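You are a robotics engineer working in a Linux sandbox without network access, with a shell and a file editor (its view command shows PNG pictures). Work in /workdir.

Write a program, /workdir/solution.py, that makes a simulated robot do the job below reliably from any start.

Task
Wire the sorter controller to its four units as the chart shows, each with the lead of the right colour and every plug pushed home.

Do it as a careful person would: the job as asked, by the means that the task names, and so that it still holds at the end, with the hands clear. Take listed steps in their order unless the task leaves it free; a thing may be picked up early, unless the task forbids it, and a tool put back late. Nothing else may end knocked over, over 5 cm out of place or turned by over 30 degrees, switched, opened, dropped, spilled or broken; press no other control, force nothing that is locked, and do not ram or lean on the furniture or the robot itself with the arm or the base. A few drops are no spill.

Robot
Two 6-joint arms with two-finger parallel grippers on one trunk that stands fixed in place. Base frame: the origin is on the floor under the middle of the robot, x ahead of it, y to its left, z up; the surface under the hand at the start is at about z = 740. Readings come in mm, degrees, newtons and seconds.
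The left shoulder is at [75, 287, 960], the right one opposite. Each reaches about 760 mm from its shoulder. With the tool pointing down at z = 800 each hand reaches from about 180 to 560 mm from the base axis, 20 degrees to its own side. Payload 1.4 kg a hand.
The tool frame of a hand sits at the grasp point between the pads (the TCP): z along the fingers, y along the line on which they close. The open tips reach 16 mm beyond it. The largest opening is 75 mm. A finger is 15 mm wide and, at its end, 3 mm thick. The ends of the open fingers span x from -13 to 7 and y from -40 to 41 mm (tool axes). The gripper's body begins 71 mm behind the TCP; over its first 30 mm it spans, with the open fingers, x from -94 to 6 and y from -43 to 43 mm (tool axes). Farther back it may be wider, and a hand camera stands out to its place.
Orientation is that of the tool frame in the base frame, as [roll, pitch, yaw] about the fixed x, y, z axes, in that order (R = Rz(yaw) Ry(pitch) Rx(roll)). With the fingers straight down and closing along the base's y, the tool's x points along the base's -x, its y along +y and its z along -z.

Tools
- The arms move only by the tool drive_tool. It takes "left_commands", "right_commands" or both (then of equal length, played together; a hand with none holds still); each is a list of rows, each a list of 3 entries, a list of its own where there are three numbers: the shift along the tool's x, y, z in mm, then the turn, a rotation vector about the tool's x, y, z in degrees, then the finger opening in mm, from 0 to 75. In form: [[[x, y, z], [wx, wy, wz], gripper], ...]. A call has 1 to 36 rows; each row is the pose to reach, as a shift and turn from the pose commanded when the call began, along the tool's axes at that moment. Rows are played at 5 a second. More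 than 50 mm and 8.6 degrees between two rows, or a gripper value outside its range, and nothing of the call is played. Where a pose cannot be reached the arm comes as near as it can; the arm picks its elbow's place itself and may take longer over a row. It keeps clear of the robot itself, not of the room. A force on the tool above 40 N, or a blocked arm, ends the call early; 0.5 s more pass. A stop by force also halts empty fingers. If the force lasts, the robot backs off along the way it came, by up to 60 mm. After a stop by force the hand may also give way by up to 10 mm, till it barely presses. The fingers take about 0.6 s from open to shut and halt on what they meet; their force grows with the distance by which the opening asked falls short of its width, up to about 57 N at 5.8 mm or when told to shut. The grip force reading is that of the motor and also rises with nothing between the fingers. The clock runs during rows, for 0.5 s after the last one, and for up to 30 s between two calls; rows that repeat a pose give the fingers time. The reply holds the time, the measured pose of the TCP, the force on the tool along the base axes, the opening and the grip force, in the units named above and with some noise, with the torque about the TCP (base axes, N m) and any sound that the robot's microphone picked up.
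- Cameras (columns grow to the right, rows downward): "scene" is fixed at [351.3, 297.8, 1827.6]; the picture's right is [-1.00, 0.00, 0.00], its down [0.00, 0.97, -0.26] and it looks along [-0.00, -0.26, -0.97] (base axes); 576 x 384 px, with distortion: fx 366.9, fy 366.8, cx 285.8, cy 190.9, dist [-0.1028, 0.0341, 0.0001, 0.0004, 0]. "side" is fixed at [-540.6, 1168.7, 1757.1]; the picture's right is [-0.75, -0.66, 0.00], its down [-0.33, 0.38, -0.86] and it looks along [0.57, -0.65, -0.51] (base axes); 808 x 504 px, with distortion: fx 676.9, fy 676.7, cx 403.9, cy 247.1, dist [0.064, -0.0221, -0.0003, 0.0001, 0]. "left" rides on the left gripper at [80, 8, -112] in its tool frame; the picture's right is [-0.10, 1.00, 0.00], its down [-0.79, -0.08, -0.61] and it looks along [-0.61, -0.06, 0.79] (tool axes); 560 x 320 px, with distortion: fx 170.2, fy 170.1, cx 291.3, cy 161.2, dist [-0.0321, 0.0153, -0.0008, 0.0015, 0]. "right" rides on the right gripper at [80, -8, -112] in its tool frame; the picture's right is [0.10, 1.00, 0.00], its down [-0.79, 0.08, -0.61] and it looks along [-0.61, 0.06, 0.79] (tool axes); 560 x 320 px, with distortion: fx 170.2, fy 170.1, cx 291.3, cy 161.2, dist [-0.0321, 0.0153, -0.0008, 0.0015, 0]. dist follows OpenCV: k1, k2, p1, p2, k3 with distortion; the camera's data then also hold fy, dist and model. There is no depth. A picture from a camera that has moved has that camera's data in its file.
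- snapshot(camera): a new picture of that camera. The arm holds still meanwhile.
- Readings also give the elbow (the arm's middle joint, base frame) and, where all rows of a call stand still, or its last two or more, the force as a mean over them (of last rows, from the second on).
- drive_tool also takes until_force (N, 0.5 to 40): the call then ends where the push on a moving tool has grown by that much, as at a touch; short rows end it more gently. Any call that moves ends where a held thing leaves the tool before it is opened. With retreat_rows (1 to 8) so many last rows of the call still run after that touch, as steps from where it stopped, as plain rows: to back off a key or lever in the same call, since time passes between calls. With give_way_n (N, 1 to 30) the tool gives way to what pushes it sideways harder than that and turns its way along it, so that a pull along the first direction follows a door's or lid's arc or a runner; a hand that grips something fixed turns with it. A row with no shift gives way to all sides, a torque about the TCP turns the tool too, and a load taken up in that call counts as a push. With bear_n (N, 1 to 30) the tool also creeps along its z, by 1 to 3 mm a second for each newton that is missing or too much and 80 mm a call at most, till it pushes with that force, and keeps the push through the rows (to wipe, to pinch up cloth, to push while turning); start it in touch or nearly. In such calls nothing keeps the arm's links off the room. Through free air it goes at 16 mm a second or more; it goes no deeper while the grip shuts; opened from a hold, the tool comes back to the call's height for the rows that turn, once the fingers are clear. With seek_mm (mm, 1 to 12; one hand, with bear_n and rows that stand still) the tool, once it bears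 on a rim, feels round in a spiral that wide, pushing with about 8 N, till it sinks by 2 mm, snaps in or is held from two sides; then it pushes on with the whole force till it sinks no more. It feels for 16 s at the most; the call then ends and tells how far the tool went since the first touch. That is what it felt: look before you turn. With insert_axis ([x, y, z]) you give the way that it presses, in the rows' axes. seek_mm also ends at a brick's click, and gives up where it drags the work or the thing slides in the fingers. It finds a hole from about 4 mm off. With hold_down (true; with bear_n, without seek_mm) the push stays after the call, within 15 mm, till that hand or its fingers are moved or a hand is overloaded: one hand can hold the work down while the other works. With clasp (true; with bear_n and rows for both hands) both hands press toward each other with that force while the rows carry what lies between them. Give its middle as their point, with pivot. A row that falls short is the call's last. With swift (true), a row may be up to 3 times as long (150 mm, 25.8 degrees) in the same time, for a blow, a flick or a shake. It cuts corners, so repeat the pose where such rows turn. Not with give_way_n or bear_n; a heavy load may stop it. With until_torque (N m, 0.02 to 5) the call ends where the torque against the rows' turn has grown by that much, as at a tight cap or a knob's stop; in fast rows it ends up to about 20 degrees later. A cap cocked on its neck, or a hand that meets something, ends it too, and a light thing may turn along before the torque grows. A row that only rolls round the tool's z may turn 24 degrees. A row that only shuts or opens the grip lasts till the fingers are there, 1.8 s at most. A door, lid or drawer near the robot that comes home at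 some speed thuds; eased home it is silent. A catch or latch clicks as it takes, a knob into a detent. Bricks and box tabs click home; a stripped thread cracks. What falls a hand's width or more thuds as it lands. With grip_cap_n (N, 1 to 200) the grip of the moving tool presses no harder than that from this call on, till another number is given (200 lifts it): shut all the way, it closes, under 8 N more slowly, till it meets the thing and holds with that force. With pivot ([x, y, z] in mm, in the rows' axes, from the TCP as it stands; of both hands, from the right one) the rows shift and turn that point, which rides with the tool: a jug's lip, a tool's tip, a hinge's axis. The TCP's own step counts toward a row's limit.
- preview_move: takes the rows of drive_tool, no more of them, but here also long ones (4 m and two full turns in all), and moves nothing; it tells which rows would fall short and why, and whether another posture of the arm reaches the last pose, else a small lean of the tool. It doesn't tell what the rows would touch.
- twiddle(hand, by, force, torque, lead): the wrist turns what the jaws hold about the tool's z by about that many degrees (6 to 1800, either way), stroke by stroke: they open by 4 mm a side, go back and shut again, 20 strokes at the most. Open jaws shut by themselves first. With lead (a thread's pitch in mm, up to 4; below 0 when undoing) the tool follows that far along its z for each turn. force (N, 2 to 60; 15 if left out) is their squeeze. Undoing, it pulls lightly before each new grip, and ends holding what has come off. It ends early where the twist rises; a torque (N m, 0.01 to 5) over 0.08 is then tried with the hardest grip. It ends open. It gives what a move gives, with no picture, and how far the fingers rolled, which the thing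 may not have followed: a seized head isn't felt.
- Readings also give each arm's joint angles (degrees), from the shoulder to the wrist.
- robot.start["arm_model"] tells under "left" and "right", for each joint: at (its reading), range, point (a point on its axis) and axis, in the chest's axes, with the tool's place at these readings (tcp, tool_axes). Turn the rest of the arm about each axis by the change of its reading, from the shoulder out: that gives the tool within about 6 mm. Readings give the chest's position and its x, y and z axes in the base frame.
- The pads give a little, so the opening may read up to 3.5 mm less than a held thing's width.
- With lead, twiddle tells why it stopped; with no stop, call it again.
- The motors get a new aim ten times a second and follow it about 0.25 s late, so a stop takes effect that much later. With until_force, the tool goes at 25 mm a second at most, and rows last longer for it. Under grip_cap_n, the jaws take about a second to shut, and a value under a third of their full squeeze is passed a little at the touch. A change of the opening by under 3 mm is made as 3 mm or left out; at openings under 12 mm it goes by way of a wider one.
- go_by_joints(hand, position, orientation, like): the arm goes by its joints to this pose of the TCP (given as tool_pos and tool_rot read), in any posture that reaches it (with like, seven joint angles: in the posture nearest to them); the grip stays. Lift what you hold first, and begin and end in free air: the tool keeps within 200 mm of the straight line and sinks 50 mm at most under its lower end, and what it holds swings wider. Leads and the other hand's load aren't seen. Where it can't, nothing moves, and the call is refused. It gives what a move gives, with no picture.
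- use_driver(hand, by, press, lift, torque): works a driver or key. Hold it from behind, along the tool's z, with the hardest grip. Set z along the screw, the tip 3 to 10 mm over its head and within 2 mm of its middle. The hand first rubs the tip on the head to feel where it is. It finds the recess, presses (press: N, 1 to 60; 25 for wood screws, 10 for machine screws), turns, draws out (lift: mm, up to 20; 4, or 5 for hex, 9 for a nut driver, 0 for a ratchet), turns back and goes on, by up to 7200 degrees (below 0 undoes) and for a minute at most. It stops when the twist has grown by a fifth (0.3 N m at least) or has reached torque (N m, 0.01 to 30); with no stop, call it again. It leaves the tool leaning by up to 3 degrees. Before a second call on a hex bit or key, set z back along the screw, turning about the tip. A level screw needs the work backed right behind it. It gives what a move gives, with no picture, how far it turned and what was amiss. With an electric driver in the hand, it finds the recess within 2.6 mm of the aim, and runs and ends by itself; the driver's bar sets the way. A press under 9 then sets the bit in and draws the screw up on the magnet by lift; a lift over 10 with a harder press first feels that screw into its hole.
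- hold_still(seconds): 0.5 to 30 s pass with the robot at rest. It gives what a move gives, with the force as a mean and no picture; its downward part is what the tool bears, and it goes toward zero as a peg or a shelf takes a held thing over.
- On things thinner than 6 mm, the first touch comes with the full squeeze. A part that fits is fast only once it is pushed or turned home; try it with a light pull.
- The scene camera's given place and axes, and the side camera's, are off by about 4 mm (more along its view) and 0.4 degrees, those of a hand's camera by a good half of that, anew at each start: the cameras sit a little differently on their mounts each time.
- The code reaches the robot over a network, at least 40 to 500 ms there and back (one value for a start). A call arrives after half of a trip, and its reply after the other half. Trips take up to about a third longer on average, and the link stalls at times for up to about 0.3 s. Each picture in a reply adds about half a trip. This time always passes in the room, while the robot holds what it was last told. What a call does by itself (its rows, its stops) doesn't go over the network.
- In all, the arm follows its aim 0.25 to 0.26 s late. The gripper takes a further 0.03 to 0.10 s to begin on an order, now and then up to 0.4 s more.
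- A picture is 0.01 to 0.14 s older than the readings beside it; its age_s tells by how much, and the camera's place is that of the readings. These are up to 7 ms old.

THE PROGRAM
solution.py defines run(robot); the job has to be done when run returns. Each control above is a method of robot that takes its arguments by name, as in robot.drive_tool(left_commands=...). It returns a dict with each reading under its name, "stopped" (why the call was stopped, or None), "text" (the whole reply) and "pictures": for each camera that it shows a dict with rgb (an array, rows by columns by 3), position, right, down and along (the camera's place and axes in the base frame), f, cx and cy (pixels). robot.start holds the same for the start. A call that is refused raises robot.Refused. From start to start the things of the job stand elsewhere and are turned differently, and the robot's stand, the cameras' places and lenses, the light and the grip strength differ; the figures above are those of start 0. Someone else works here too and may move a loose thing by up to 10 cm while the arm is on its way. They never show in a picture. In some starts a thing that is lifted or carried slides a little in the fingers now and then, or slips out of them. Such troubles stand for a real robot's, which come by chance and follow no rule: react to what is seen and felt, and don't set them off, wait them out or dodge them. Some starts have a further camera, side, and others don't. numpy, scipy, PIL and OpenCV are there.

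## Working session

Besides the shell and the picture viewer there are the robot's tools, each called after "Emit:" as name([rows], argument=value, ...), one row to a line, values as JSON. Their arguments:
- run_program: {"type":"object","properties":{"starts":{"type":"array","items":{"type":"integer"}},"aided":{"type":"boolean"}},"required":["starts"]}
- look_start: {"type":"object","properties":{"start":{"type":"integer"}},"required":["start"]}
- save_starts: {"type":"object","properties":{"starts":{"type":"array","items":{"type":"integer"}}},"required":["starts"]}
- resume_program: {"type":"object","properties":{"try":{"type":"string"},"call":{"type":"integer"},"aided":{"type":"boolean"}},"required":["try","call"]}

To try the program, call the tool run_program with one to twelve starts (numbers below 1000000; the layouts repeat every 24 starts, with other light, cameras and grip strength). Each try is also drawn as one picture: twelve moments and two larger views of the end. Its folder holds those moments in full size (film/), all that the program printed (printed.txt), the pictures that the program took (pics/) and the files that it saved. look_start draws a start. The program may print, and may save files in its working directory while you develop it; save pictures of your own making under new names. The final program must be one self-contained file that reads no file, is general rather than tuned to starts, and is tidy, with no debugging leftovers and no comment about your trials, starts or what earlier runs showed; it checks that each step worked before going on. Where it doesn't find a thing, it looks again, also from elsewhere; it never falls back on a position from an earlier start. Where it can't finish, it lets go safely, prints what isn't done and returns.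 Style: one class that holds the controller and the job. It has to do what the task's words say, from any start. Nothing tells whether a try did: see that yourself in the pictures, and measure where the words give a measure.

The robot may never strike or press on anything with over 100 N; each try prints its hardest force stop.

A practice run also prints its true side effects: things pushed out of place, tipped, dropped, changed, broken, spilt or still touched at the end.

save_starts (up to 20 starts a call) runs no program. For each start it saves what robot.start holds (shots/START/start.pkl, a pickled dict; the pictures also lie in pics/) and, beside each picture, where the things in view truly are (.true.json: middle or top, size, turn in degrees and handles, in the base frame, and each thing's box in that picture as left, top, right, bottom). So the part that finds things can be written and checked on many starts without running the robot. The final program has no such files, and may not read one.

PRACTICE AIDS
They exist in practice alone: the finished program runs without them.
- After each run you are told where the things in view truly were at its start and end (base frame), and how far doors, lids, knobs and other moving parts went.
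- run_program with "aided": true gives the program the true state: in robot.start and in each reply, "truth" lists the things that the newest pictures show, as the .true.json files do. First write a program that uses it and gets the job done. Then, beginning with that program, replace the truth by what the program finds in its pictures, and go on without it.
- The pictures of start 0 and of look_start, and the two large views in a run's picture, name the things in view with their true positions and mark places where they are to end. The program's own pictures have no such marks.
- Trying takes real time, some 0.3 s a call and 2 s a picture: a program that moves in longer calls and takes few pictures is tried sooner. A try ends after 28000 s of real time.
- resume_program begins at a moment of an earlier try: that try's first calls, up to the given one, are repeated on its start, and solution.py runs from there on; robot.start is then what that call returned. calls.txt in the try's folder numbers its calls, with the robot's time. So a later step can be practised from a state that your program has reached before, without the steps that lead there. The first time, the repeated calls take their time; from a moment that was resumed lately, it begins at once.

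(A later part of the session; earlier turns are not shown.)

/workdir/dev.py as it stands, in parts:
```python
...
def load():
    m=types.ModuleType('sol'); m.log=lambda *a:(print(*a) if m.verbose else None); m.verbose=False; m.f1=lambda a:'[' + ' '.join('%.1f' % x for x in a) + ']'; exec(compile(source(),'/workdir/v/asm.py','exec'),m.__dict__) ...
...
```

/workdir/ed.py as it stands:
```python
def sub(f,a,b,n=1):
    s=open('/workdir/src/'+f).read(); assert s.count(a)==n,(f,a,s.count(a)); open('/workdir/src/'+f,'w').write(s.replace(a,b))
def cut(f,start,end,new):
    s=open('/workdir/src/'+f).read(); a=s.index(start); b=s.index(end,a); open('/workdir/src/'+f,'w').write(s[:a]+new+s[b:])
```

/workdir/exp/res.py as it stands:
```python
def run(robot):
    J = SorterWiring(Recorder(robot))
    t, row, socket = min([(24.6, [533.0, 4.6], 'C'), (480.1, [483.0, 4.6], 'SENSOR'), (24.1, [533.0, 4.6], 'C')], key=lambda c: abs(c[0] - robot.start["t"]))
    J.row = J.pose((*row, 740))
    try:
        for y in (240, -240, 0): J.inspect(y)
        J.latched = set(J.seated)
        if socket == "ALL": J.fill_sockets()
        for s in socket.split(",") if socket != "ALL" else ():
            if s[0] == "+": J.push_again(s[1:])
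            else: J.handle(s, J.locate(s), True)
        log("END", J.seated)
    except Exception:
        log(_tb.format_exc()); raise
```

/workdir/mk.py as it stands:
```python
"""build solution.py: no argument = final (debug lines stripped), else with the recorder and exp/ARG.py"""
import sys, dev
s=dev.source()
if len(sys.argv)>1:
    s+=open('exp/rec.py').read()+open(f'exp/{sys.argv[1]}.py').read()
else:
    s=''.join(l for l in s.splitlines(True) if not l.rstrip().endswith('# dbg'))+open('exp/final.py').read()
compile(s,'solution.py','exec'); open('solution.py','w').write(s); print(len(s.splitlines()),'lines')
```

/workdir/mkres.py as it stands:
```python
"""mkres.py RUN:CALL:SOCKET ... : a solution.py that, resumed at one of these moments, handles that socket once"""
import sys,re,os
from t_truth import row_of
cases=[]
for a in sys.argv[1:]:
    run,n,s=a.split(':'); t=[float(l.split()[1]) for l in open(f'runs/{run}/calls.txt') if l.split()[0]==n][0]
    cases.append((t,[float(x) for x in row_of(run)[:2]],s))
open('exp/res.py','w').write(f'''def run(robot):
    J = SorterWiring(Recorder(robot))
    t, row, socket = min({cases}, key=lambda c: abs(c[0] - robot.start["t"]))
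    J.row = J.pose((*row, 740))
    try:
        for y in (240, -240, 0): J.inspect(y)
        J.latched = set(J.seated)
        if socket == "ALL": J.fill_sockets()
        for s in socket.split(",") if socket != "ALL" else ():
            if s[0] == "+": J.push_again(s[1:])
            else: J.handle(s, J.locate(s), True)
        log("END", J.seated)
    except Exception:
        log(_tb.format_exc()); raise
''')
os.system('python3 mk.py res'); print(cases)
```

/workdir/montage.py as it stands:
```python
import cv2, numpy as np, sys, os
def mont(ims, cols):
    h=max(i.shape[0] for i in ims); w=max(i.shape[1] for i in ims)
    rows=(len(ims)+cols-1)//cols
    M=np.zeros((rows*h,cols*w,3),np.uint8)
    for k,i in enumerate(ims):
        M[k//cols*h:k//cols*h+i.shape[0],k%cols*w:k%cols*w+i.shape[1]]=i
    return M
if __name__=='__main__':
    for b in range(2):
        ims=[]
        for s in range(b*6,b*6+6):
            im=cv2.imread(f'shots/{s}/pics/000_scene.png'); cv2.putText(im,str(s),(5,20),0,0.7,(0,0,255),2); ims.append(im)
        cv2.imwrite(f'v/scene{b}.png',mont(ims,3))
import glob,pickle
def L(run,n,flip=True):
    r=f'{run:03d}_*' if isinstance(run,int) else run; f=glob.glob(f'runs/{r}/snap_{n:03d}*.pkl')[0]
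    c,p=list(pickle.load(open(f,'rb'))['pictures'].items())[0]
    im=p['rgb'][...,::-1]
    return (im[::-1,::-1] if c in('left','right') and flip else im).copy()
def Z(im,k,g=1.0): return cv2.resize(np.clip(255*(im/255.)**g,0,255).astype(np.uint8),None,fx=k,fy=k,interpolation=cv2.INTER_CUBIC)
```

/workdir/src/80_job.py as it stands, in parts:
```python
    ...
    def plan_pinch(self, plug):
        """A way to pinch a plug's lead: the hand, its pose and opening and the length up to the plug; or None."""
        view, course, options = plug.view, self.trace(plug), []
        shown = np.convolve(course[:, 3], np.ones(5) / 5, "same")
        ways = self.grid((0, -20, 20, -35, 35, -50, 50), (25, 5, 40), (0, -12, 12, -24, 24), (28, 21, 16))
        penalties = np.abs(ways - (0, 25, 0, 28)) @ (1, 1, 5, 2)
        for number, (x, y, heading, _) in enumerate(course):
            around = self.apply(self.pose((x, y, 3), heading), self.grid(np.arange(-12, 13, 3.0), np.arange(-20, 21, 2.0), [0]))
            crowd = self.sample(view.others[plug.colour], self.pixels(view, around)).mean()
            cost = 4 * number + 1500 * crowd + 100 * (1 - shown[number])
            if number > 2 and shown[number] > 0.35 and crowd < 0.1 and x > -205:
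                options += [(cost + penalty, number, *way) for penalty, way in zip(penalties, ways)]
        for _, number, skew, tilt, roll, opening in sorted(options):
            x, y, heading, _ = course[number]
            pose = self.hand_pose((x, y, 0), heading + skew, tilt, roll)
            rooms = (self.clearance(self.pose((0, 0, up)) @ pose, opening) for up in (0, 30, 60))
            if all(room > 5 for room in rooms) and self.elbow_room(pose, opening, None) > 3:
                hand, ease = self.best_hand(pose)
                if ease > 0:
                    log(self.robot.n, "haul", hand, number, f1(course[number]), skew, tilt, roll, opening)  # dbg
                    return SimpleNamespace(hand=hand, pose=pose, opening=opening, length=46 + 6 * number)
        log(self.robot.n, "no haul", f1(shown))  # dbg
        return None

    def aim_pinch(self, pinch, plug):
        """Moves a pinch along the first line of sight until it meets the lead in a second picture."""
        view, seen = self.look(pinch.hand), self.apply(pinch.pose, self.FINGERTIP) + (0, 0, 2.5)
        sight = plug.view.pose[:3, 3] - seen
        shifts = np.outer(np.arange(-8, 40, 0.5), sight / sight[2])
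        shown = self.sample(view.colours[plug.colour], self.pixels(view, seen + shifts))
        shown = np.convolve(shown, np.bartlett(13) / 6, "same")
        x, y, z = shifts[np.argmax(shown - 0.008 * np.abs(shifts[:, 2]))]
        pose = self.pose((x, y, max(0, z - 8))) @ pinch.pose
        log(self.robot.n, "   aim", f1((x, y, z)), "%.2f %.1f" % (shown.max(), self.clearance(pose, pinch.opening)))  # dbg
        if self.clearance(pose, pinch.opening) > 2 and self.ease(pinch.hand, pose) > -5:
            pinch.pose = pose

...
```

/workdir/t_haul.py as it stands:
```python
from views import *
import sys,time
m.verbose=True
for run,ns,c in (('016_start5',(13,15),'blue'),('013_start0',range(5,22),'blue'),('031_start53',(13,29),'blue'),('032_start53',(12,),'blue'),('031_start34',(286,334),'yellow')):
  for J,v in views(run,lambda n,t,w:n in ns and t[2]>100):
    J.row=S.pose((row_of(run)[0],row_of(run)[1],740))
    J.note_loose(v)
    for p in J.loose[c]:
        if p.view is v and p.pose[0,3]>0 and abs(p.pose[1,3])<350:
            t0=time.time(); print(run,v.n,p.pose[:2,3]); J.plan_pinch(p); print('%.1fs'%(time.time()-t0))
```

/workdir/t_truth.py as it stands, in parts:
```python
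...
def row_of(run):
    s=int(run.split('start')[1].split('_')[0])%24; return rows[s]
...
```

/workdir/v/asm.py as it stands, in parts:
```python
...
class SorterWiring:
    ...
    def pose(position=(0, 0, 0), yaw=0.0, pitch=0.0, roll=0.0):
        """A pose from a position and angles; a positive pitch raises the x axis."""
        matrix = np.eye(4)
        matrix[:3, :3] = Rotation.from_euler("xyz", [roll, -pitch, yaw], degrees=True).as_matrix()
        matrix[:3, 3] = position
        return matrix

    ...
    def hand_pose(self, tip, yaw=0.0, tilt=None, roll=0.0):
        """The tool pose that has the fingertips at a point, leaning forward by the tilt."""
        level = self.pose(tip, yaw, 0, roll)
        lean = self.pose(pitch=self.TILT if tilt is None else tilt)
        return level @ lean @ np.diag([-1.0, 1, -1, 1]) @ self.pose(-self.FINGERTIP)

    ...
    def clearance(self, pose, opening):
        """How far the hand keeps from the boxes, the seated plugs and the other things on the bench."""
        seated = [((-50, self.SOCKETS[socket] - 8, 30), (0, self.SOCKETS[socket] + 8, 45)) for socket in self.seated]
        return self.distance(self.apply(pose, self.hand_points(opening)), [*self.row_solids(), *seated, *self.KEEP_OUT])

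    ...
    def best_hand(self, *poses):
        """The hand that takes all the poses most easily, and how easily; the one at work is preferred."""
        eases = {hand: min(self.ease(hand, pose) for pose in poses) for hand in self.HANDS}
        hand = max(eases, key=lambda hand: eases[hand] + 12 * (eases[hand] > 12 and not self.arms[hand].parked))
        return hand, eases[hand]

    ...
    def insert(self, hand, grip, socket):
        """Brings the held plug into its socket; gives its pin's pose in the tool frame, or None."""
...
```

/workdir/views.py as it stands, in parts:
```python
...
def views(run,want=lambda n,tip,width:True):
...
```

```bash
cd /workdir && cat > /tmp/t.py <<'E'
import sys; sys.path.insert(0,'/workdir')
from views import *
run='031_start53'
for J,v in views(run,lambda n,t,w:n==13):
    J.row=S.pose((row_of(run)[0],row_of(run)[1],740))
    for y,h in ((-160,62),(-180,75),(-200,83),(-237,84)):
      for skew in (-20,-35,-50):
        for tilt in (25,40):
            p=J.hand_pose((-15.2,y,0),h+skew,tilt,0)
            print(y,skew,tilt,[[round(J.clearance(J.pose((0,0,u))@p,o),1) for u in (0,30,60)] for o in (21,16)],J.best_hand(p))
E
python3 /tmp/t.py | sed 's/np.float64//g'
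```

```text
-160 -20 25 [[(-15.7), (-10.8), (-1.9)], [(-13.8), (-10.0), (-0.3)]] ('right', (55.36887149028996))
-160 -20 40 [[(-9.3), (-4.9), (-0.4)], [(-7.7), (-3.2), (1.3)]] ('right', (74.41124765805621))
-160 -35 25 [[(-16.2), (-10.6), (-0.8)], [(-14.7), (-9.4), (-0.1)]] ('right', (57.09520746925048))
-160 -35 40 [[(-5.9), (-2.5), (1.0)], [(-4.8), (-1.3), (2.1)]] ('right', (77.46636617986215))
-160 -50 25 [[(-15.5), (-8.2), (-0.1)], [(-14.9), (-7.7), (-0.1)]] ('right', (57.292424930458864))
-160 -50 40 [[(-1.3), (1.0), (3.0)], [(-0.8), (1.6), (3.3)]] ('right', (77.81616550230652))
-180 -20 25 [[(-16.9), (-10.8), (-2.0)], [(-14.9), (-9.0), (-0.1)]] ('right', (54.089689203441395))
-180 -20 40 [[(-9.5), (-5.9), (-0.8)], [(-8.9), (-3.8), (1.3)]] ('right', (70.09261083314189))
-180 -35 25 [[(-17.4), (-10.8), (-1.9)], [(-15.7), (-10.0), (-0.3)]] ('right', (57.31636707500317))
-180 -35 40 [[(-9.0), (-4.6), (-0.3)], [(-7.4), (-3.0), (1.3)]] ('right', (75.9891801029835))
-180 -50 25 [[(-17.3), (-10.3), (-0.6)], [(-16.2), (-9.2), (-0.1)]] ('right', (59.02972732801226))
-180 -50 40 [[(-5.4), (-2.1), (1.3)], [(-4.3), (-1.0), (2.3)]] ('right', (79.07098840860236))
-200 -20 25 [[(-16.0), (-10.1), (-1.5)], [(-14.7), (-7.8), (-0.1)]] ('right', (52.78808409026456))
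-200 -20 40 [[(-9.5), (-5.9), (-0.6)], [(-9.0), (-3.7), (1.6)]] ('right', (65.80155059610833))
-200 -35 25 [[(-17.2), (-10.8), (-2.1)], [(-15.4), (-9.7), (-0.2)]] ('right', (56.96321012776494))
-200 -35 40 [[(-9.5), (-5.5), (-0.7)], [(-8.4), (-3.6), (1.2)]] ('right', (73.6835044367573))
-200 -50 25 [[(-17.6), (-10.8), (-1.4)], [(-16.2), (-9.9), (-0.1)]] ('right', (59.67423138444022))
-200 -50 40 [[(-7.5), (-3.6), (0.3)], [(-6.1), (-2.2), (1.7)]] ('right', (78.64483793360587))
-237 -20 25 [[(-8.2), (-3.3), (1.5)], [(-7.8), (-2.5), (3.8)]] ('right', (53.42587354485916))
-237 -20 40 [[(-4.1), (0.4), (3.1)], [(-1.8), (2.3), (5.2)]] ('right', (64.34827225261556))
-237 -35 25 [[(-3.5), (1.1), (4.8)], [(-4.4), (2.1), (6.3)]] ('right', (58.00387477041244))
-237 -35 40 [[(-2.9), (2.8), (5.3)], [(-1.2), (4.7), (5.9)]] ('right', (73.2094783469194))
-237 -50 25 [[(-5.2), (2.1), (4.8)], [(-5.8), (0.7), (6.0)]] ('right', (61.17729708969864))
-237 -50 40 [[(-0.6), (1.1), (3.9)], [(0.8), (2.7), (6.0)]] ('right', (79.13697688814521))
```

```bash
cd /workdir && python3 - <<'E'
from ed import *
sub('80_job.py','if all(room > 5 for room in rooms)','if all(room > 3.5 for room in rooms)')
sub('80_job.py','(25, 5, 40), (0, -12, 12, -24, 24)','(25, 5, 40, -15), (0, -12, 12, -24, 24)')
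sub('80_job.py','if self.clearance(pose, pinch.opening) > 2 and','if self.clearance(pose, pinch.opening) > 1 and')
E
python3 t_haul.py; python3 -c "
import pickle;s=pickle.load(open('/workdir/shots/0/start.pkl','rb'));print(s['arm_model']['right']['range'])"
```

```text
016_start5 13 [  74.44 -131.33]
0 haul right 16 [-16.0 -201.5 84.1 1.0] 50 -15 0 16
5.6s
016_start5 15 [  74.83 -130.43]
0 haul right 17 [-15.8 -206.8 87.3 1.0] -20 40 -12 16
6.9s
013_start0 11 [  53.23 -126.47]
0 haul right 4 [-13.5 -122.8 26.8 0.5] 0 40 0 16
0.2s
031_start53 13 [  74.46 -131.39]
0 haul right 16 [-15.6 -200.8 83.9 1.0] 50 -15 0 16
6.0s
031_start53 29 [  74.73 -130.8 ]
0 haul right 23 [-18.5 -241.9 78.1 1.0] 0 25 -12 16
5.9s
032_start53 12 [  74.46 -130.52]
0 haul right 17 [-15.2 -207.2 87.5 0.9] -20 40 -12 16
6.1s
031_start34 286 [  5.55 342.96]
0 haul left 3 [-25.5 288.2 78.4 1.0] 0 25 -12 28
0.3s
031_start34 334 [  9.37 343.13]
0 haul left 3 [-37.9 302.4 64.0 1.0] 0 40 0 28
0.1s
[[-148.0, 173.0], [-88.0, 118.0], [0.0, 0.0], [2.0, 175.0], [-88.0, 88.0], [2.0, 178.0], [-118.0, 118.0]]
```

```bash
cd /workdir && python3 mkres.py 031_start53:13:C 031_start34:286:SENSOR 025_start29:13:C 016_start5:13:C
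```

```text
1616 lines
[(24.6, [533.0, 4.6], 'C'), (480.1, [483.0, 4.6], 'SENSOR'), (24.1, [533.0, 4.6], 'C'), (28.2, [533.0, 4.6], 'C')]
```

Emit:
resume_program(try="031_start53", call=13, aided=true)

```text
start 53: the program ran to its end; ended at 72 s after 25 calls; force stops 0; side effects: none; picture: runs/034_start53/film.png
truly, at the start (base frame, mm): yellow lead middle [457.0, 245.0, 743.0]; yellow plug middle [589.0, 415.0, 747.0], turned -103.0 degrees; yellow plug middle [498.0, 43.0, 747.0], turned -97.0 degrees; red lead middle [408.0, 224.0, 744.0]; red plug middle [416.0, 380.0, 747.0], turned -72.0 degrees; red plug middle [513.0, 101.0, 747.0], turned -76.0 degrees; white lead middle [314.0, -193.0, 727.0]; white plug middle [396.0, 2.0, 748.0], turned -87.0 degrees; white plug middle [400.0, -387.0, 747.0], turned -92.0 degrees; blue lead middle [519.0, -259.0, 743.0]; blue plug middle [602.0, -125.0, 747.0], turned -99.0 degrees; blue plug middle [564.0, -412.0, 747.0], turned -98.0 degrees
truly, at the end (base frame, mm): yellow lead middle [457.0, 245.0, 743.0]; yellow plug middle [589.0, 415.0, 747.0], turned -103.0 degrees; yellow plug middle [498.0, 43.0, 747.0], turned -97.0 degrees; red lead middle [408.0, 224.0, 744.0]; red plug middle [416.0, 380.0, 747.0], turned -72.0 degrees; red plug middle [513.0, 101.0, 747.0], turned -76.0 degrees; white lead middle [314.0, -193.0, 727.0]; white plug middle [396.0, 2.0, 748.0], turned -87.0 degrees; white plug middle [400.0, -387.0, 747.0], turned -92.0 degrees; blue lead middle [419.0, -285.0, 743.0]; blue plug middle [505.0, -196.0, 747.0], turned -128.0 degrees; blue plug middle [496.0, -385.0, 747.0], turned -61.0 degrees; sorting cup middle [543.0, -535.0, 762.0], turned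 -90.0 degrees; scrap tray middle [608.0, 580.0, 755.0], turned -90.0 degrees; hand wheel middle [418.0, 785.0, 748.0], turned -90.0 degrees; bearing ball middle [447.0, -613.0, 761.0], turned -90.0 degrees
```

Emit:
resume_program(try="031_start34", call=286, aided=true)

```text
start 34: the program ran to its end; ended at 525 s after 24 calls; force stops 0; side effects: none; picture: runs/035_start34/film.png
truly, at the start (base frame, mm): yellow lead middle [331.0, 230.0, 744.0]; yellow plug middle [404.0, 431.0, 747.0], turned -85.0 degrees; yellow plug middle [435.0, 43.0, 747.0], turned -87.0 degrees; red lead middle [330.0, 236.0, 744.0]; red plug middle [407.0, 376.0, 747.0], turned -94.0 degrees; red plug middle [376.0, 84.0, 748.0], turned -97.0 degrees; white lead middle [399.0, -204.0, 743.0]; white plug middle [450.0, 4.0, 747.0], turned -80.0 degrees; white plug middle [520.0, -380.0, 747.0], turned -80.0 degrees; blue lead middle [369.0, -274.0, 744.0]; blue plug middle [436.0, -131.0, 747.0], turned -92.0 degrees; blue plug middle [431.0, -420.0, 747.0], turned -91.0 degrees
truly, at the end (base frame, mm): yellow lead middle [381.0, 179.0, 755.0]; yellow plug middle [450.0, 369.0, 747.0], turned -89.0 degrees; yellow plug middle [475.0, 29.0, 778.0], turned -89.0 degrees; red lead middle [396.0, 65.0, 763.0]; red plug middle [474.0, 190.0, 778.0], turned -90.0 degrees; red plug middle [474.0, -70.0, 778.0], turned -90.0 degrees; white lead middle [356.0, -65.0, 762.0]; white plug middle [474.0, 80.0, 778.0], turned -90.0 degrees; white plug middle [473.0, -180.0, 778.0], turned -90.0 degrees; blue lead middle [403.0, -154.0, 761.0]; blue plug middle [475.0, -20.0, 778.0], turned -90.0 degrees; blue plug middle [475.0, -285.0, 778.0], turned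 -90.0 degrees; bearing ball middle [397.0, -613.0, 761.0], turned -90.0 degrees; sorting cup middle [493.0, -535.0, 762.0], turned -90.0 degrees; bearing ball middle [439.0, -613.0, 761.0], turned -90.0 degrees; bearing ball middle [397.0, -655.0, 761.0], turned -90.0 degrees
```

Emit:
resume_program(try="025_start29", call=13, aided=true)

```text
start 29: the program ran to its end; ended at 71 s after 25 calls; force stops 0; side effects: none; picture: runs/036_start29/film.png
truly, at the start (base frame, mm): yellow lead middle [457.0, 245.0, 743.0]; yellow plug middle [589.0, 415.0, 747.0], turned -103.0 degrees; yellow plug middle [498.0, 43.0, 747.0], turned -97.0 degrees; red lead middle [408.0, 224.0, 744.0]; red plug middle [416.0, 380.0, 747.0], turned -72.0 degrees; red plug middle [513.0, 101.0, 747.0], turned -76.0 degrees; white lead middle [314.0, -193.0, 727.0]; white plug middle [396.0, 2.0, 748.0], turned -87.0 degrees; white plug middle [400.0, -387.0, 747.0], turned -92.0 degrees; blue lead middle [519.0, -259.0, 743.0]; blue plug middle [602.0, -125.0, 747.0], turned -99.0 degrees; blue plug middle [564.0, -412.0, 747.0], turned -98.0 degrees
truly, at the end (base frame, mm): yellow lead middle [457.0, 245.0, 743.0]; yellow plug middle [589.0, 415.0, 747.0], turned -103.0 degrees; yellow plug middle [498.0, 43.0, 747.0], turned -97.0 degrees; red lead middle [408.0, 224.0, 744.0]; red plug middle [416.0, 380.0, 747.0], turned -72.0 degrees; red plug middle [513.0, 101.0, 747.0], turned -76.0 degrees; white lead middle [314.0, -193.0, 727.0]; white plug middle [396.0, 2.0, 748.0], turned -87.0 degrees; white plug middle [400.0, -387.0, 747.0], turned -92.0 degrees; blue lead middle [418.0, -289.0, 743.0]; blue plug middle [499.0, -193.0,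 747.0], turned -123.0 degrees; blue plug middle [499.0, -386.0, 747.0], turned -59.0 degrees; sorting cup middle [543.0, -535.0, 762.0], turned -90.0 degrees; scrap tray middle [608.0, 580.0, 755.0], turned -90.0 degrees; hand wheel middle [418.0, 785.0, 748.0], turned -90.0 degrees; bearing ball middle [447.0, -613.0, 761.0], turned -90.0 degrees
```

Emit:
resume_program(try="016_start5", call=13, aided=true)

```text
start 5: the program ran to its end; ended at 84 s after 25 calls; force stops 0; side effects: none; picture: runs/037_start5/film.png
truly, at the start (base frame, mm): yellow lead middle [457.0, 245.0, 743.0]; yellow plug middle [589.0, 415.0, 747.0], turned -103.0 degrees; yellow plug middle [498.0, 43.0, 747.0], turned -97.0 degrees; red lead middle [408.0, 224.0, 744.0]; red plug middle [416.0, 380.0, 747.0], turned -72.0 degrees; red plug middle [513.0, 101.0, 747.0], turned -76.0 degrees; white lead middle [314.0, -193.0, 727.0]; white plug middle [396.0, 2.0, 748.0], turned -87.0 degrees; white plug middle [400.0, -387.0, 747.0], turned -92.0 degrees; blue lead middle [519.0, -259.0, 743.0]; blue plug middle [602.0, -125.0, 747.0], turned -99.0 degrees; blue plug middle [564.0, -412.0, 747.0], turned -98.0 degrees
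truly, at the end (base frame, mm): yellow lead middle [457.0, 245.0, 743.0]; yellow plug middle [589.0, 415.0, 747.0], turned -103.0 degrees; yellow plug middle [498.0, 43.0, 747.0], turned -97.0 degrees; red lead middle [408.0, 224.0, 744.0]; red plug middle [416.0, 380.0, 747.0], turned -72.0 degrees; red plug middle [513.0, 101.0, 747.0], turned -76.0 degrees; white lead middle [314.0, -193.0, 727.0]; white plug middle [396.0, 2.0, 748.0], turned -87.0 degrees; white plug middle [400.0, -387.0, 747.0], turned -91.0 degrees; blue lead middle [420.0, -286.0, 743.0]; blue plug middle [505.0, -207.0, 747.0], turned -135.0 degrees; blue plug middle [496.0, -385.0, 747.0], turned -62.0 degrees; sorting cup middle [543.0, -535.0, 762.0], turned -90.0 degrees; scrap tray middle [608.0, 580.0, 755.0], turned -90.0 degrees; hand wheel middle [418.0, 785.0, 748.0], turned -90.0 degrees; bearing ball middle [447.0, -613.0, 761.0], turned -90.0 degrees
```

```bash
cd /workdir && for r in runs/03[4-7]*; do echo $r; grep -v "view\|seat" $r/log.txt | cut -c1-150; done
```

```text
runs/034_start53
12 == connect C 44.6
12 haul right 17 [-15.3 -206.8 87.7 1.0] -20 40 -12 16
15    aim [-0.0 0.0 0.0] 1.00 3.9
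21    pinch 2.8 [-14.3 -208.2 -0.9] [-2.1, -0.7, 3.0]
22    pinched {'white': 0.0, 'yellow': 0.0, 'blue': 0.24, 'red': 0.0}
END {}
runs/035_start34
11 == connect SENSOR 500.7
11 haul left 3 [-25.9 288.7 78.2 1.0] 0 25 -12 28
14    aim [-19.4 6.6 20.5] 0.87 24.4
20    pinch 3.6 [-44.4 295.4 9.2] [-0.7, -0.4, 0.6]
21    pinched {'white': 0.0, 'yellow': 0.85, 'blue': 0.0, 'red': 0.0}
END {'GATES': np.float64(-0.49373846785891035), 'BELT': np.float64(0.06249079784220478), 'COUNTER': np.float64(-0.07509749957456836), 'A': np.float64(
runs/036_start29
12 == connect C 44.2
12 haul right 16 [-15.3 -203.2 86.0 0.9] -20 40 -12 16
15    aim [-0.0 0.0 0.0] 1.00 3.8
21    pinch 2.7 [-12.7 -203.1 -1.5] [-0.6, 0.1, 0.7]
22    pinched {'white': 0.0, 'yellow': 0.0, 'blue': 0.39, 'red': 0.0}
END {}
runs/037_start5
12 == connect C 52.1
12 haul right 17 [-16.0 -208.3 87.1 1.0] -20 40 -12 16
15    aim [-0.0 0.0 0.0] 1.00 4.5
21    pinch 3.1 [-14.0 -208.8 1.1] [-2.5, -1.0, 5.2]
22    pinched {'white': 0.0, 'yellow': 0.0, 'blue': 0.48, 'red': 0.0}
END {}
```

```bash
cd /workdir && python3 - <<'E'
from ed import *
sub('80_job.py','(25, 5, 40, -15), (0, -12, 12, -24, 24)','(25, 5, 40), (0, -12, 12, -24, 24)')
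E
python3 t_haul.py; python3 mk.py job; cp -r src src_021
```

```text
016_start5 13 [  74.44 -131.33]
0 haul right 16 [-16.0 -201.5 84.1 1.0] -20 40 -12 16
5.1s
016_start5 15 [  74.83 -130.43]
0 haul right 17 [-15.8 -206.8 87.3 1.0] -20 40 -12 16
5.6s
013_start0 11 [  53.23 -126.47]
0 haul right 4 [-13.5 -122.8 26.8 0.5] 0 40 0 16
0.2s
031_start53 13 [  74.46 -131.39]
0 haul right 16 [-15.6 -200.8 83.9 1.0] -20 40 -12 16
5.1s
031_start53 29 [  74.73 -130.8 ]
0 haul right 23 [-18.5 -241.9 78.1 1.0] 0 25 -12 16
5.0s
032_start53 12 [  74.46 -130.52]
0 haul right 17 [-15.2 -207.2 87.5 0.9] -20 40 -12 16
3.9s
031_start34 286 [  5.55 342.96]
0 haul left 3 [-25.5 288.2 78.4 1.0] 0 25 -12 28
0.2s
031_start34 334 [  9.37 343.13]
0 haul left 3 [-37.9 302.4 64.0 1.0] 0 40 0 28
0.1s
1608 lines
```

Emit:
run_program(starts=[48,49,30,55,32,57,59,60,37,62,40,67], aided=true)

```text
start 48: the program ran to its end; ended at 395 s after 260 calls; force stops 0; side effects: none; picture: runs/038_start48/film.png
truly, at the start (base frame, mm): yellow lead middle [353.0, 197.0, 743.0]; yellow plug middle [455.0, 386.0, 747.0], turned -94.0 degrees; yellow plug middle [429.0, -3.0, 747.0], turned -94.0 degrees; red lead middle [392.0, 200.0, 743.0]; red plug middle [458.0, 343.0, 747.0], turned -91.0 degrees; red plug middle [451.0, 53.0, 747.0], turned -91.0 degrees; white lead middle [414.0, -306.0, 743.0]; white plug middle [458.0, -80.0, 747.0], turned -78.0 degrees; white plug middle [538.0, -462.0, 747.0], turned -78.0 degrees; blue lead middle [430.0, -294.0, 743.0]; blue plug middle [530.0, -171.0, 747.0], turned -105.0 degrees; blue plug middle [454.0, -451.0, 747.0], turned -105.0 degrees
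truly, at the end (base frame, mm): yellow lead middle [348.0, 117.0, 754.0]; yellow plug middle [476.0, 245.0, 778.0], turned -90.0 degrees; yellow plug middle [475.0, -20.0, 778.0], turned -90.0 degrees; red lead middle [394.0, 9.0, 764.0]; red plug middle [474.0, 140.0, 778.0], turned -90.0 degrees; red plug middle [474.0, -120.0, 778.0], turned -89.0 degrees; white lead middle [350.0, -126.0, 757.0]; white plug middle [474.0, 30.0, 778.0], turned -90.0 degrees; white plug middle [473.0, -230.0, 778.0], turned -90.0 degrees; blue lead middle [400.0, -202.0, 759.0]; blue plug middle [475.0, -70.0, 778.0], turned -91.0 degrees; blue plug middle [475.0, -335.0, 778.0], turned -90.0 degrees; sorting cup middle [493.0, -585.0, 762.0], turned -90.0 degrees; bearing ball middle [397.0, -663.0, 761.0], turned -90.0 degrees; bearing ball middle [439.0, -663.0, 761.0], turned -90.0 degrees; scrap tray middle [558.0, 530.0, 755.0], turned -90.0 degrees
All eight plugs are home.

start 49: the program ran to its end; ended at 493 s after 259 calls; force stops 1, the hardest at 40 N; side effects: none; picture: runs/038_start49/film.png
truly, at the start (base frame, mm): yellow lead middle [309.0, 313.0, 716.0]; yellow plug middle [405.0, 492.0, 749.0], turned -95.0 degrees; yellow plug middle [371.0, 103.0, 750.0], turned -112.0 degrees; red lead middle [442.0, 374.0, 743.0]; red plug middle [548.0, 491.0, 747.0], turned -109.0 degrees; red plug middle [454.0, 217.0, 747.0], turned -109.0 degrees; white lead middle [463.0, -142.0, 743.0]; white plug middle [510.0, 67.0, 747.0], turned -79.0 degrees; white plug middle [587.0, -316.0, 747.0], turned -79.0 degrees; blue lead middle [510.0, -148.0, 743.0]; blue plug middle [502.0, 14.0, 747.0], turned -63.0 degrees; blue plug middle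 [635.0, -243.0, 747.0], turned -63.0 degrees; bearing ball middle [447.0, -513.0, 761.0], turned -90.0 degrees; bearing ball middle [447.0, -555.0, 761.0], turned -90.0 degrees; bearing ball middle [489.0, -513.0, 761.0], turned -90.0 degrees; ball rest middle [468.0, -555.0, 747.0], turned -90.0 degrees
truly, at the end (base frame, mm): yellow lead middle [398.0, 264.0, 756.0]; yellow plug middle [525.0, 395.0, 778.0], turned -90.0 degrees; yellow plug middle [526.0, 130.0, 778.0], turned -90.0 degrees; red lead middle [443.0, 160.0, 766.0]; red plug middle [524.0, 290.0, 777.0], turned -90.0 degrees; red plug middle [523.0, 30.0, 777.0], turned -90.0 degrees; white lead middle [397.0, 46.0, 755.0]; white plug middle [523.0, 180.0, 778.0], turned -92.0 degrees; white plug middle [523.0, -80.0, 778.0], turned -90.0 degrees; blue lead middle [448.0, -57.0, 758.0]; blue plug middle [525.0, 80.0, 778.0], turned -90.0 degrees; blue plug middle [525.0, -185.0, 778.0], turned -90.0 degrees; bearing ball middle [447.0, -513.0, 761.0], turned -90.0 degrees; bearing ball middle [447.0, -555.0, 761.0], turned -90.0 degrees; bearing ball middle [489.0, -513.0, 761.0], turned -90.0 degrees; bearing ball middle [447.0, -597.0, 761.0], turned -90.0 degrees
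All eight plugs are home.

start 30: the program ran to its end; ended at 612 s after 383 calls; force stops 1, the hardest at 40 N; side effects: none; picture: runs/038_start30/film.png
truly, at the start (base frame, mm): yellow lead middle [382.0, 256.0, 744.0]; yellow plug middle [441.0, 459.0, 747.0], turned -84.0 degrees; yellow plug middle [493.0, 78.0, 747.0], turned -80.0 degrees; red lead middle [386.0, 250.0, 744.0]; red plug middle [447.0, 382.0, 747.0], turned -100.0 degrees; red plug middle [465.0, 120.0, 747.0], turned -79.0 degrees; white lead middle [315.0, -177.0, 729.0]; white plug middle [389.0, 21.0, 748.0], turned -85.0 degrees; white plug middle [410.0, -367.0, 747.0], turned -89.0 degrees; blue lead middle [408.0, -162.0, 743.0]; blue plug middle [495.0, -29.0, 747.0], turned -99.0 degrees; blue plug middle [448.0, -315.0, 747.0], turned -99.0 degrees
truly, at the end (base frame, mm): yellow lead middle [470.0, 186.0, 772.0]; yellow plug middle [525.0, 345.0, 778.0], turned -91.0 degrees; yellow plug middle [525.0, 80.0, 778.0], turned -91.0 degrees; red lead middle [467.0, 121.0, 768.0]; red plug middle [524.0, 240.0, 778.0], turned -91.0 degrees; red plug middle [523.0, -20.0, 778.0], turned -92.0 degrees; white lead middle [394.0, 2.0, 755.0]; white plug middle [519.0, 130.0, 777.0], turned -90.0 degrees; white plug middle [523.0, -130.0, 778.0], turned -91.0 degrees; blue lead middle [449.0, -102.0, 758.0]; blue plug middle [525.0, 30.0, 778.0], turned -90.0 degrees; blue plug middle [525.0, -235.0, 778.0], turned -90.0 degrees; bearing ball middle [447.0, -563.0, 761.0], turned -90.0 degrees; bearing ball middle [447.0, -605.0, 761.0], turned -90.0 degrees; bearing ball middle [489.0, -563.0, 761.0], turned -90.0 degrees; ball rest middle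 [468.0, -605.0, 747.0], turned -90.0 degrees
Not plugged home: A

start 55: the program ran to its end; ended at 704 s after 372 calls; force stops 1, the hardest at 40 N; side effects: none; picture: runs/038_start55/film.png
truly, at the start (base frame, mm): yellow lead middle [379.0, 231.0, 744.0]; yellow plug middle [496.0, 415.0, 747.0], turned -99.0 degrees; yellow plug middle [432.0, 31.0, 747.0], turned -99.0 degrees; red lead middle [357.0, 239.0, 743.0]; red plug middle [391.0, 393.0, 747.0], turned -79.0 degrees; red plug middle [446.0, 108.0, 747.0], turned -79.0 degrees; white lead middle [293.0, -195.0, 743.0]; white plug middle [412.0, -17.0, 747.0], turned -100.0 degrees; white plug middle [346.0, -402.0, 747.0], turned -100.0 degrees; blue lead middle [407.0, -260.0, 743.0]; blue plug middle [430.0, -103.0, 747.0], turned -74.0 degrees; blue plug middle [509.0, -382.0, 747.0], turned -74.0 degrees
truly, at the end (base frame, mm): yellow lead middle [403.0, 143.0, 762.0]; yellow plug middle [475.0, 295.0, 778.0], turned -90.0 degrees; yellow plug middle [475.0, 29.0, 778.0], turned -87.0 degrees; red lead middle [442.0, 66.0, 779.0]; red plug middle [474.0, 190.0, 778.0], turned -89.0 degrees; red plug middle [473.0, -69.0, 778.0], turned -95.0 degrees; white lead middle [347.0, -52.0, 758.0]; white plug middle [474.0, 80.0, 778.0], turned -90.0 degrees; white plug middle [473.0, -180.0, 778.0], turned -89.0 degrees; blue lead middle [400.0, -152.0, 759.0]; blue plug middle [475.0, -20.0, 778.0], turned -91.0 degrees; blue plug middle [475.0, -285.0, 778.0], turned -90.0 degrees; bearing ball middle [397.0, -613.0, 761.0], turned -90.0 degrees; sorting cup middle [493.0, -535.0, 762.0], turned -90.0 degrees; bearing ball middle [439.0, -613.0, 761.0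], turned -90.0 degrees; bearing ball middle [397.0, -655.0, 761.0], turned -90.0 degrees
All eight plugs are home.

start 32: the program ran to its end; ended at 435 s after 266 calls; force stops 1, the hardest at 40 N; side effects: none; picture: runs/038_start32/film.png
truly, at the start (base frame, mm): yellow lead middle [281.0, 267.0, 743.0]; yellow plug middle [377.0, 459.0, 747.0], turned -92.0 degrees; yellow plug middle [363.0, 69.0, 747.0], turned -92.0 degrees; red lead middle [443.0, 325.0, 743.0]; red plug middle [546.0, 444.0, 747.0], turned -107.0 degrees; red plug middle [459.0, 168.0, 747.0], turned -107.0 degrees; white lead middle [366.0, -167.0, 743.0]; white plug middle [456.0, 27.0, 747.0], turned -91.0 degrees; white plug middle [450.0, -363.0, 747.0], turned -91.0 degrees; blue lead middle [346.0, -54.0, 748.0]; blue plug middle [435.0, 77.0, 747.0], turned -102.0 degrees; blue plug middle [376.0, -207.0, 747.0], turned -102.0 degrees
truly, at the end (base frame, mm): yellow lead middle [348.0, 210.0, 757.0]; yellow plug middle [475.0, 345.0, 778.0], turned -90.0 degrees; yellow plug middle [475.0, 80.0, 778.0], turned -90.0 degrees; red lead middle [394.0, 109.0, 767.0]; red plug middle [473.0, 240.0, 777.0], turned -90.0 degrees; red plug middle [474.0, -20.0, 778.0], turned -89.0 degrees; white lead middle [347.0, -3.0, 755.0]; white plug middle [474.0, 130.0, 778.0], turned -89.0 degrees; white plug middle [474.0, -130.0, 778.0], turned -90.0 degrees; blue lead middle [404.0, -109.0, 760.0]; blue plug middle [475.0, 30.0, 778.0], turned -91.0 degrees; blue plug middle [475.0, -235.0, 778.0], turned -90.0 degrees; bearing ball middle [397.0, -563.0, 761.0], turned -90.0 degrees; bearing ball middle [439.0, -563.0, 761.0], turned -90.0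 degrees; bearing ball middle [397.0, -605.0, 761.0], turned -90.0 degrees; sorting cup middle [493.0, -485.0, 762.0], turned -90.0 degrees
All eight plugs are home.

start 57: the program ran to its end; ended at 416 s after 270 calls; force stops 0; side effects: none; picture: runs/038_start57/film.png
truly, at the start (base frame, mm): yellow lead middle [267.0, 246.0, 736.0]; yellow plug middle [391.0, 420.0, 747.0], turned -101.0 degrees; yellow plug middle [316.0, 36.0, 748.0], turned -102.0 degrees; red lead middle [379.0, 222.0, 743.0]; red plug middle [416.0, 375.0, 747.0], turned -80.0 degrees; red plug middle [465.0, 89.0, 747.0], turned -80.0 degrees; white lead middle [354.0, -214.0, 743.0]; white plug middle [429.0, -8.0, 747.0], turned -85.0 degrees; white plug middle [463.0, -396.0, 747.0], turned -85.0 degrees; blue lead middle [269.0, -158.0, 742.0]; blue plug middle [312.0, -6.0, 747.0], turned -82.0 degrees; blue plug middle [354.0, -293.0, 747.0], turned -82.0 degrees; wiring chart middle [727.0, -71.0, 873.0], turned -97.0 degrees
truly, at the end (base frame, mm): yellow lead middle [348.0, 165.0, 756.0]; yellow plug middle [475.0, 295.0, 778.0], turned -90.0 degrees; yellow plug middle [475.0, 30.0, 778.0], turned -90.0 degrees; red lead middle [394.0, 64.0, 766.0]; red plug middle [474.0, 190.0, 778.0], turned -91.0 degrees; red plug middle [473.0, -70.0, 778.0], turned -90.0 degrees; white lead middle [376.0, -85.0, 762.0]; white plug middle [474.0, 80.0, 778.0], turned -90.0 degrees; white plug middle [474.0, -180.0, 778.0], turned -90.0 degrees; blue lead middle [397.0, -150.0, 762.0]; blue plug middle [475.0, -20.0, 778.0], turned -90.0 degrees; blue plug middle [475.0, -285.0, 778.0], turned -90.0 degrees; bearing ball middle [397.0, -613.0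, 761.0], turned -90.0 degrees; sorting cup middle [493.0, -535.0, 762.0], turned -90.0 degrees; bearing ball middle [439.0, -613.0, 761.0], turned -90.0 degrees; bearing ball middle [397.0, -655.0, 761.0], turned -90.0 degrees
All eight plugs are home.

start 59: the program ran to its end; ended at 564 s after 338 calls; force stops 0; side effects: none; picture: runs/038_start59/film.png
truly, at the start (base frame, mm): yellow lead middle [408.0, 293.0, 743.0]; yellow plug middle [547.0, 458.0, 747.0], turned -105.0 degrees; yellow plug middle [437.0, 84.0, 747.0], turned -103.0 degrees; red lead middle [313.0, 262.0, 743.0]; red plug middle [356.0, 413.0, 747.0], turned -82.0 degrees; red plug middle [396.0, 129.0, 747.0], turned -80.0 degrees; white lead middle [313.0, -185.0, 745.0]; white plug middle [392.0, -6.0, 747.0], turned -99.0 degrees; white plug middle [401.0, -366.0, 747.0], turned -80.0 degrees; blue lead middle [304.0, -94.0, 744.0]; blue plug middle [343.0, 48.0, 747.0], turned -89.0 degrees; blue plug middle [399.0, -206.0, 747.0], turned -66.0 degrees
truly, at the end (base frame, mm): yellow lead middle [357.0, 233.0, 755.0]; yellow plug middle [475.0, 345.0, 778.0], turned -90.0 degrees; yellow plug middle [475.0, 80.0, 778.0], turned -90.0 degrees; red lead middle [394.0, 110.0, 764.0]; red plug middle [474.0, 240.0, 778.0], turned -90.0 degrees; red plug middle [474.0, -20.0, 778.0], turned -90.0 degrees; white lead middle [380.0, -27.0, 757.0]; white plug middle [474.0, 130.0, 778.0], turned -90.0 degrees; white plug middle [474.0, -130.0, 778.0], turned -90.0 degrees; blue lead middle [398.0, -102.0, 759.0]; blue plug middle [475.0, 30.0, 778.0], turned -90.0 degrees; blue plug middle [476.0, -235.0, 778.0], turned -90.0 degrees; bearing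 ball middle [397.0, -563.0, 761.0], turned -90.0 degrees; bearing ball middle [439.0, -563.0, 761.0], turned -90.0 degrees; bearing ball middle [397.0, -605.0, 761.0], turned -90.0 degrees; sorting cup middle [493.0, -485.0, 762.0], turned -90.0 degrees
All eight plugs are home.

start 60: the program ran to its end; ended at 536 s after 264 calls; force stops 0; side effects: none; picture: runs/038_start60/film.png
truly, at the start (base frame, mm): yellow lead middle [305.0, 224.0, 717.0]; yellow plug middle [398.0, 406.0, 749.0], turned -92.0 degrees; yellow plug middle [382.0, 33.0, 749.0], turned -95.0 degrees; red lead middle [410.0, 169.0, 743.0]; red plug middle [439.0, 324.0, 747.0], turned -77.0 degrees; red plug middle [504.0, 41.0, 747.0], turned -77.0 degrees; white lead middle [338.0, -176.0, 743.0]; white plug middle [455.0, -2.0, 747.0], turned -102.0 degrees; white plug middle [398.0, -380.0, 747.0], turned -97.0 degrees; blue lead middle [421.0, -234.0, 743.0]; blue plug middle [482.0, -88.0, 747.0], turned -89.0 degrees; blue plug middle [489.0, -378.0, 747.0], turned -89.0 degrees
truly, at the end (base frame, mm): yellow lead middle [398.0, 161.0, 757.0]; yellow plug middle [526.0, 295.0, 778.0], turned -90.0 degrees; yellow plug middle [525.0, 30.0, 778.0], turned -90.0 degrees; red lead middle [447.0, 60.0, 759.0]; red plug middle [524.0, 190.0, 778.0], turned -90.0 degrees; red plug middle [523.0, -70.0, 777.0], turned -90.0 degrees; white lead middle [397.0, -49.0, 755.0]; white plug middle [524.0, 80.0, 778.0], turned -90.0 degrees; white plug middle [524.0, -180.0, 778.0], turned -90.0 degrees; blue lead middle [449.0, -153.0, 758.0]; blue plug middle [525.0, -20.0, 778.0], turned -90.0 degrees; blue plug middle [525.0, -285.0, 778.0], turned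 -90.0 degrees; bearing ball middle [447.0, -613.0, 761.0], turned -90.0 degrees; bearing ball middle [489.0, -613.0, 761.0], turned -90.0 degrees; bearing ball middle [447.0, -655.0, 761.0], turned -90.0 degrees; sorting cup middle [543.0, -535.0, 762.0], turned -90.0 degrees
All eight plugs are home.

start 37: the program ran to its end; ended at 445 s after 265 calls; force stops 0; side effects: none; picture: runs/038_start37/film.png
truly, at the start (base frame, mm): yellow lead middle [364.0, 241.0, 744.0]; yellow plug middle [466.0, 428.0, 747.0], turned -94.0 degrees; yellow plug middle [445.0, 39.0, 747.0], turned -95.0 degrees; red lead middle [395.0, 250.0, 743.0]; red plug middle [515.0, 353.0, 747.0], turned -116.0 degrees; red plug middle [390.0, 97.0, 748.0], turned -111.0 degrees; white lead middle [296.0, -212.0, 743.0]; white plug middle [375.0, -14.0, 747.0], turned -88.0 degrees; white plug middle [392.0, -404.0, 747.0], turned -88.0 degrees; blue lead middle [327.0, -240.0, 743.0]; blue plug middle [350.0, -83.0, 747.0], turned -74.0 degrees; blue plug middle [428.0, -362.0, 747.0], turned -74.0 degrees
truly, at the end (base frame, mm): yellow lead middle [348.0, 162.0, 755.0]; yellow plug middle [476.0, 295.0, 778.0], turned -90.0 degrees; yellow plug middle [475.0, 30.0, 778.0], turned -90.0 degrees; red lead middle [397.0, 59.0, 760.0]; red plug middle [474.0, 190.0, 778.0], turned -90.0 degrees; red plug middle [473.0, -70.0, 778.0], turned -90.0 degrees; white lead middle [347.0, -49.0, 757.0]; white plug middle [474.0, 80.0, 778.0], turned -90.0 degrees; white plug middle [474.0, -180.0, 778.0], turned -90.0 degrees; blue lead middle [400.0, -153.0, 759.0]; blue plug middle [475.0, -20.0, 778.0], turned -90.0 degrees; blue plug middle [475.0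, -285.0, 778.0], turned -90.0 degrees; bearing ball middle [397.0, -613.0, 761.0], turned -90.0 degrees; sorting cup middle [493.0, -535.0, 762.0], turned -90.0 degrees; bearing ball middle [439.0, -613.0, 761.0], turned -90.0 degrees; bearing ball middle [397.0, -655.0, 761.0], turned -90.0 degrees
All eight plugs are home.

start 62: the program ran to its end; ended at 389 s after 217 calls; force stops 0; side effects: none; picture: runs/038_start62/film.png
truly, at the start (base frame, mm): yellow lead middle [311.0, 210.0, 743.0]; yellow plug middle [384.0, 411.0, 747.0], turned -85.0 degrees; yellow plug middle [415.0, 22.0, 747.0], turned -85.0 degrees; red lead middle [468.0, 325.0, 743.0]; red plug middle [583.0, 432.0, 747.0], turned -114.0 degrees; red plug middle [466.0, 167.0, 747.0], turned -114.0 degrees; white lead middle [336.0, -221.0, 743.0]; white plug middle [443.0, -36.0, 747.0], turned -96.0 degrees; white plug middle [403.0, -424.0, 747.0], turned -96.0 degrees; blue lead middle [364.0, -241.0, 743.0]; blue plug middle [428.0, -96.0, 747.0], turned -90.0 degrees; blue plug middle [428.0, -386.0, 747.0], turned -90.0 degrees; wiring chart middle [712.0, -118.0, 873.0], turned -101.0 degrees
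truly, at the end (base frame, mm): yellow lead middle [348.0, 166.0, 756.0]; yellow plug middle [475.0, 295.0, 778.0], turned -90.0 degrees; yellow plug middle [475.0, 30.0, 778.0], turned -90.0 degrees; red lead middle [393.0, 60.0, 767.0]; red plug middle [474.0, 190.0, 777.0], turned -90.0 degrees; red plug middle [474.0, -70.0, 778.0], turned -90.0 degrees; white lead middle [347.0, -55.0, 755.0]; white plug middle [474.0, 80.0, 778.0], turned -90.0 degrees; white plug middle [473.0, -180.0, 778.0], turned -90.0 degrees; blue lead middle [399.0, -152.0, 758.0]; blue plug middle [475.0, -20.0, 778.0], turned -90.0 degrees; blue plug middle [475.0, -285.0, 778.0], turned -90.0 degrees; bearing ball middle [397.0, -613.0, 761.0], turned -90.0 degrees; bearing ball middle [439.0, -613.0, 761.0], turned -90.0 degrees; sorting cup middle [493.0, -535.0, 762.0], turned -90.0 degrees; bearing ball middle [397.0, -655.0, 761.0], turned -90.0 degrees
All eight plugs are home.

start 40: the program ran to its end; ended at 384 s after 228 calls; force stops 0; side effects: none; picture: runs/038_start40/film.png
truly, at the start (base frame, mm): yellow lead middle [347.0, 290.0, 743.0]; yellow plug middle [468.0, 467.0, 747.0], turned -100.0 degrees; yellow plug middle [403.0, 82.0, 747.0], turned -100.0 degrees; red lead middle [408.0, 210.0, 748.0]; red plug middle [470.0, 353.0, 747.0], turned -91.0 degrees; red plug middle [465.0, 63.0, 747.0], turned -91.0 degrees; white lead middle [374.0, -47.0, 743.0]; white plug middle [482.0, 137.0, 747.0], turned -96.0 degrees; white plug middle [439.0, -250.0, 747.0], turned -96.0 degrees; blue lead middle [453.0, -218.0, 743.0]; blue plug middle [501.0, -68.0, 747.0], turned -84.0 degrees; blue plug middle [530.0, -356.0, 747.0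], turned -84.0 degrees
truly, at the end (base frame, mm): yellow lead middle [398.0, 210.0, 756.0]; yellow plug middle [526.0, 345.0, 778.0], turned -90.0 degrees; yellow plug middle [525.0, 80.0, 778.0], turned -90.0 degrees; red lead middle [472.0, 113.0, 779.0]; red plug middle [524.0, 240.0, 778.0], turned -90.0 degrees; red plug middle [523.0, -20.0, 778.0], turned -92.0 degrees; white lead middle [397.0, 0.0, 754.0]; white plug middle [524.0, 130.0, 778.0], turned -90.0 degrees; white plug middle [524.0, -130.0, 778.0], turned -90.0 degrees; blue lead middle [449.0, -102.0, 758.0]; blue plug middle [525.0, 30.0, 778.0], turned -90.0 degrees; blue plug middle [525.0, -235.0, 778.0], turned -90.0 degrees; bearing ball middle [447.0, -563.0, 761.0], turned -90.0 degrees; bearing ball middle [447.0, -605.0, 761.0], turned -90.0 degrees; bearing ball middle [489.0, -563.0, 761.0], turned -90.0 degrees; bearing ball middle [489.0, -605.0, 761.0], turned -90.0 degrees
All eight plugs are home.

start 67: the program ran to its end; ended at 534 s after 266 calls; force stops 0; side effects: none; picture: runs/038_start67/film.png
truly, at the start (base frame, mm): yellow lead middle [363.0, 182.0, 743.0]; yellow plug middle [435.0, 384.0, 747.0], turned -85.0 degrees; yellow plug middle [468.0, -5.0, 747.0], turned -85.0 degrees; red lead middle [421.0, 200.0, 743.0]; red plug middle [477.0, 347.0, 747.0], turned -87.0 degrees; red plug middle [490.0, 58.0, 747.0], turned -87.0 degrees; white lead middle [329.0, -224.0, 741.0]; white plug middle [460.0, -56.0, 747.0], turned -104.0 degrees; white plug middle [366.0, -434.0, 747.0], turned -104.0 degrees; blue lead middle [461.0, -319.0, 743.0]; blue plug middle [463.0, -160.0, 747.0], turned -67.0 degrees; blue plug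 middle [577.0, -427.0, 747.0], turned -67.0 degrees
truly, at the end (base frame, mm): yellow lead middle [398.0, 119.0, 756.0]; yellow plug middle [525.0, 245.0, 778.0], turned -90.0 degrees; yellow plug middle [525.0, -20.0, 778.0], turned -90.0 degrees; red lead middle [443.0, 9.0, 764.0]; red plug middle [523.0, 140.0, 777.0], turned -90.0 degrees; red plug middle [524.0, -120.0, 778.0], turned -90.0 degrees; white lead middle [397.0, -98.0, 756.0]; white plug middle [524.0, 30.0, 778.0], turned -90.0 degrees; white plug middle [523.0, -230.0, 777.0], turned -90.0 degrees; blue lead middle [450.0, -203.0, 759.0]; blue plug middle [525.0, -70.0, 778.0], turned -90.0 degrees; blue plug middle [525.0, -335.0, 778.0], turned -90.0 degrees; bearing ball middle [447.0, -663.0, 761.0], turned -90.0 degrees; sorting cup middle [543.0, -585.0, 762.0], turned -90.0 degrees; bearing ball middle [489.0, -663.0, 761.0], turned -90.0 degrees; bearing ball middle [447.0, -705.0, 761.0], turned -90.0 degrees
All eight plugs are home.
```

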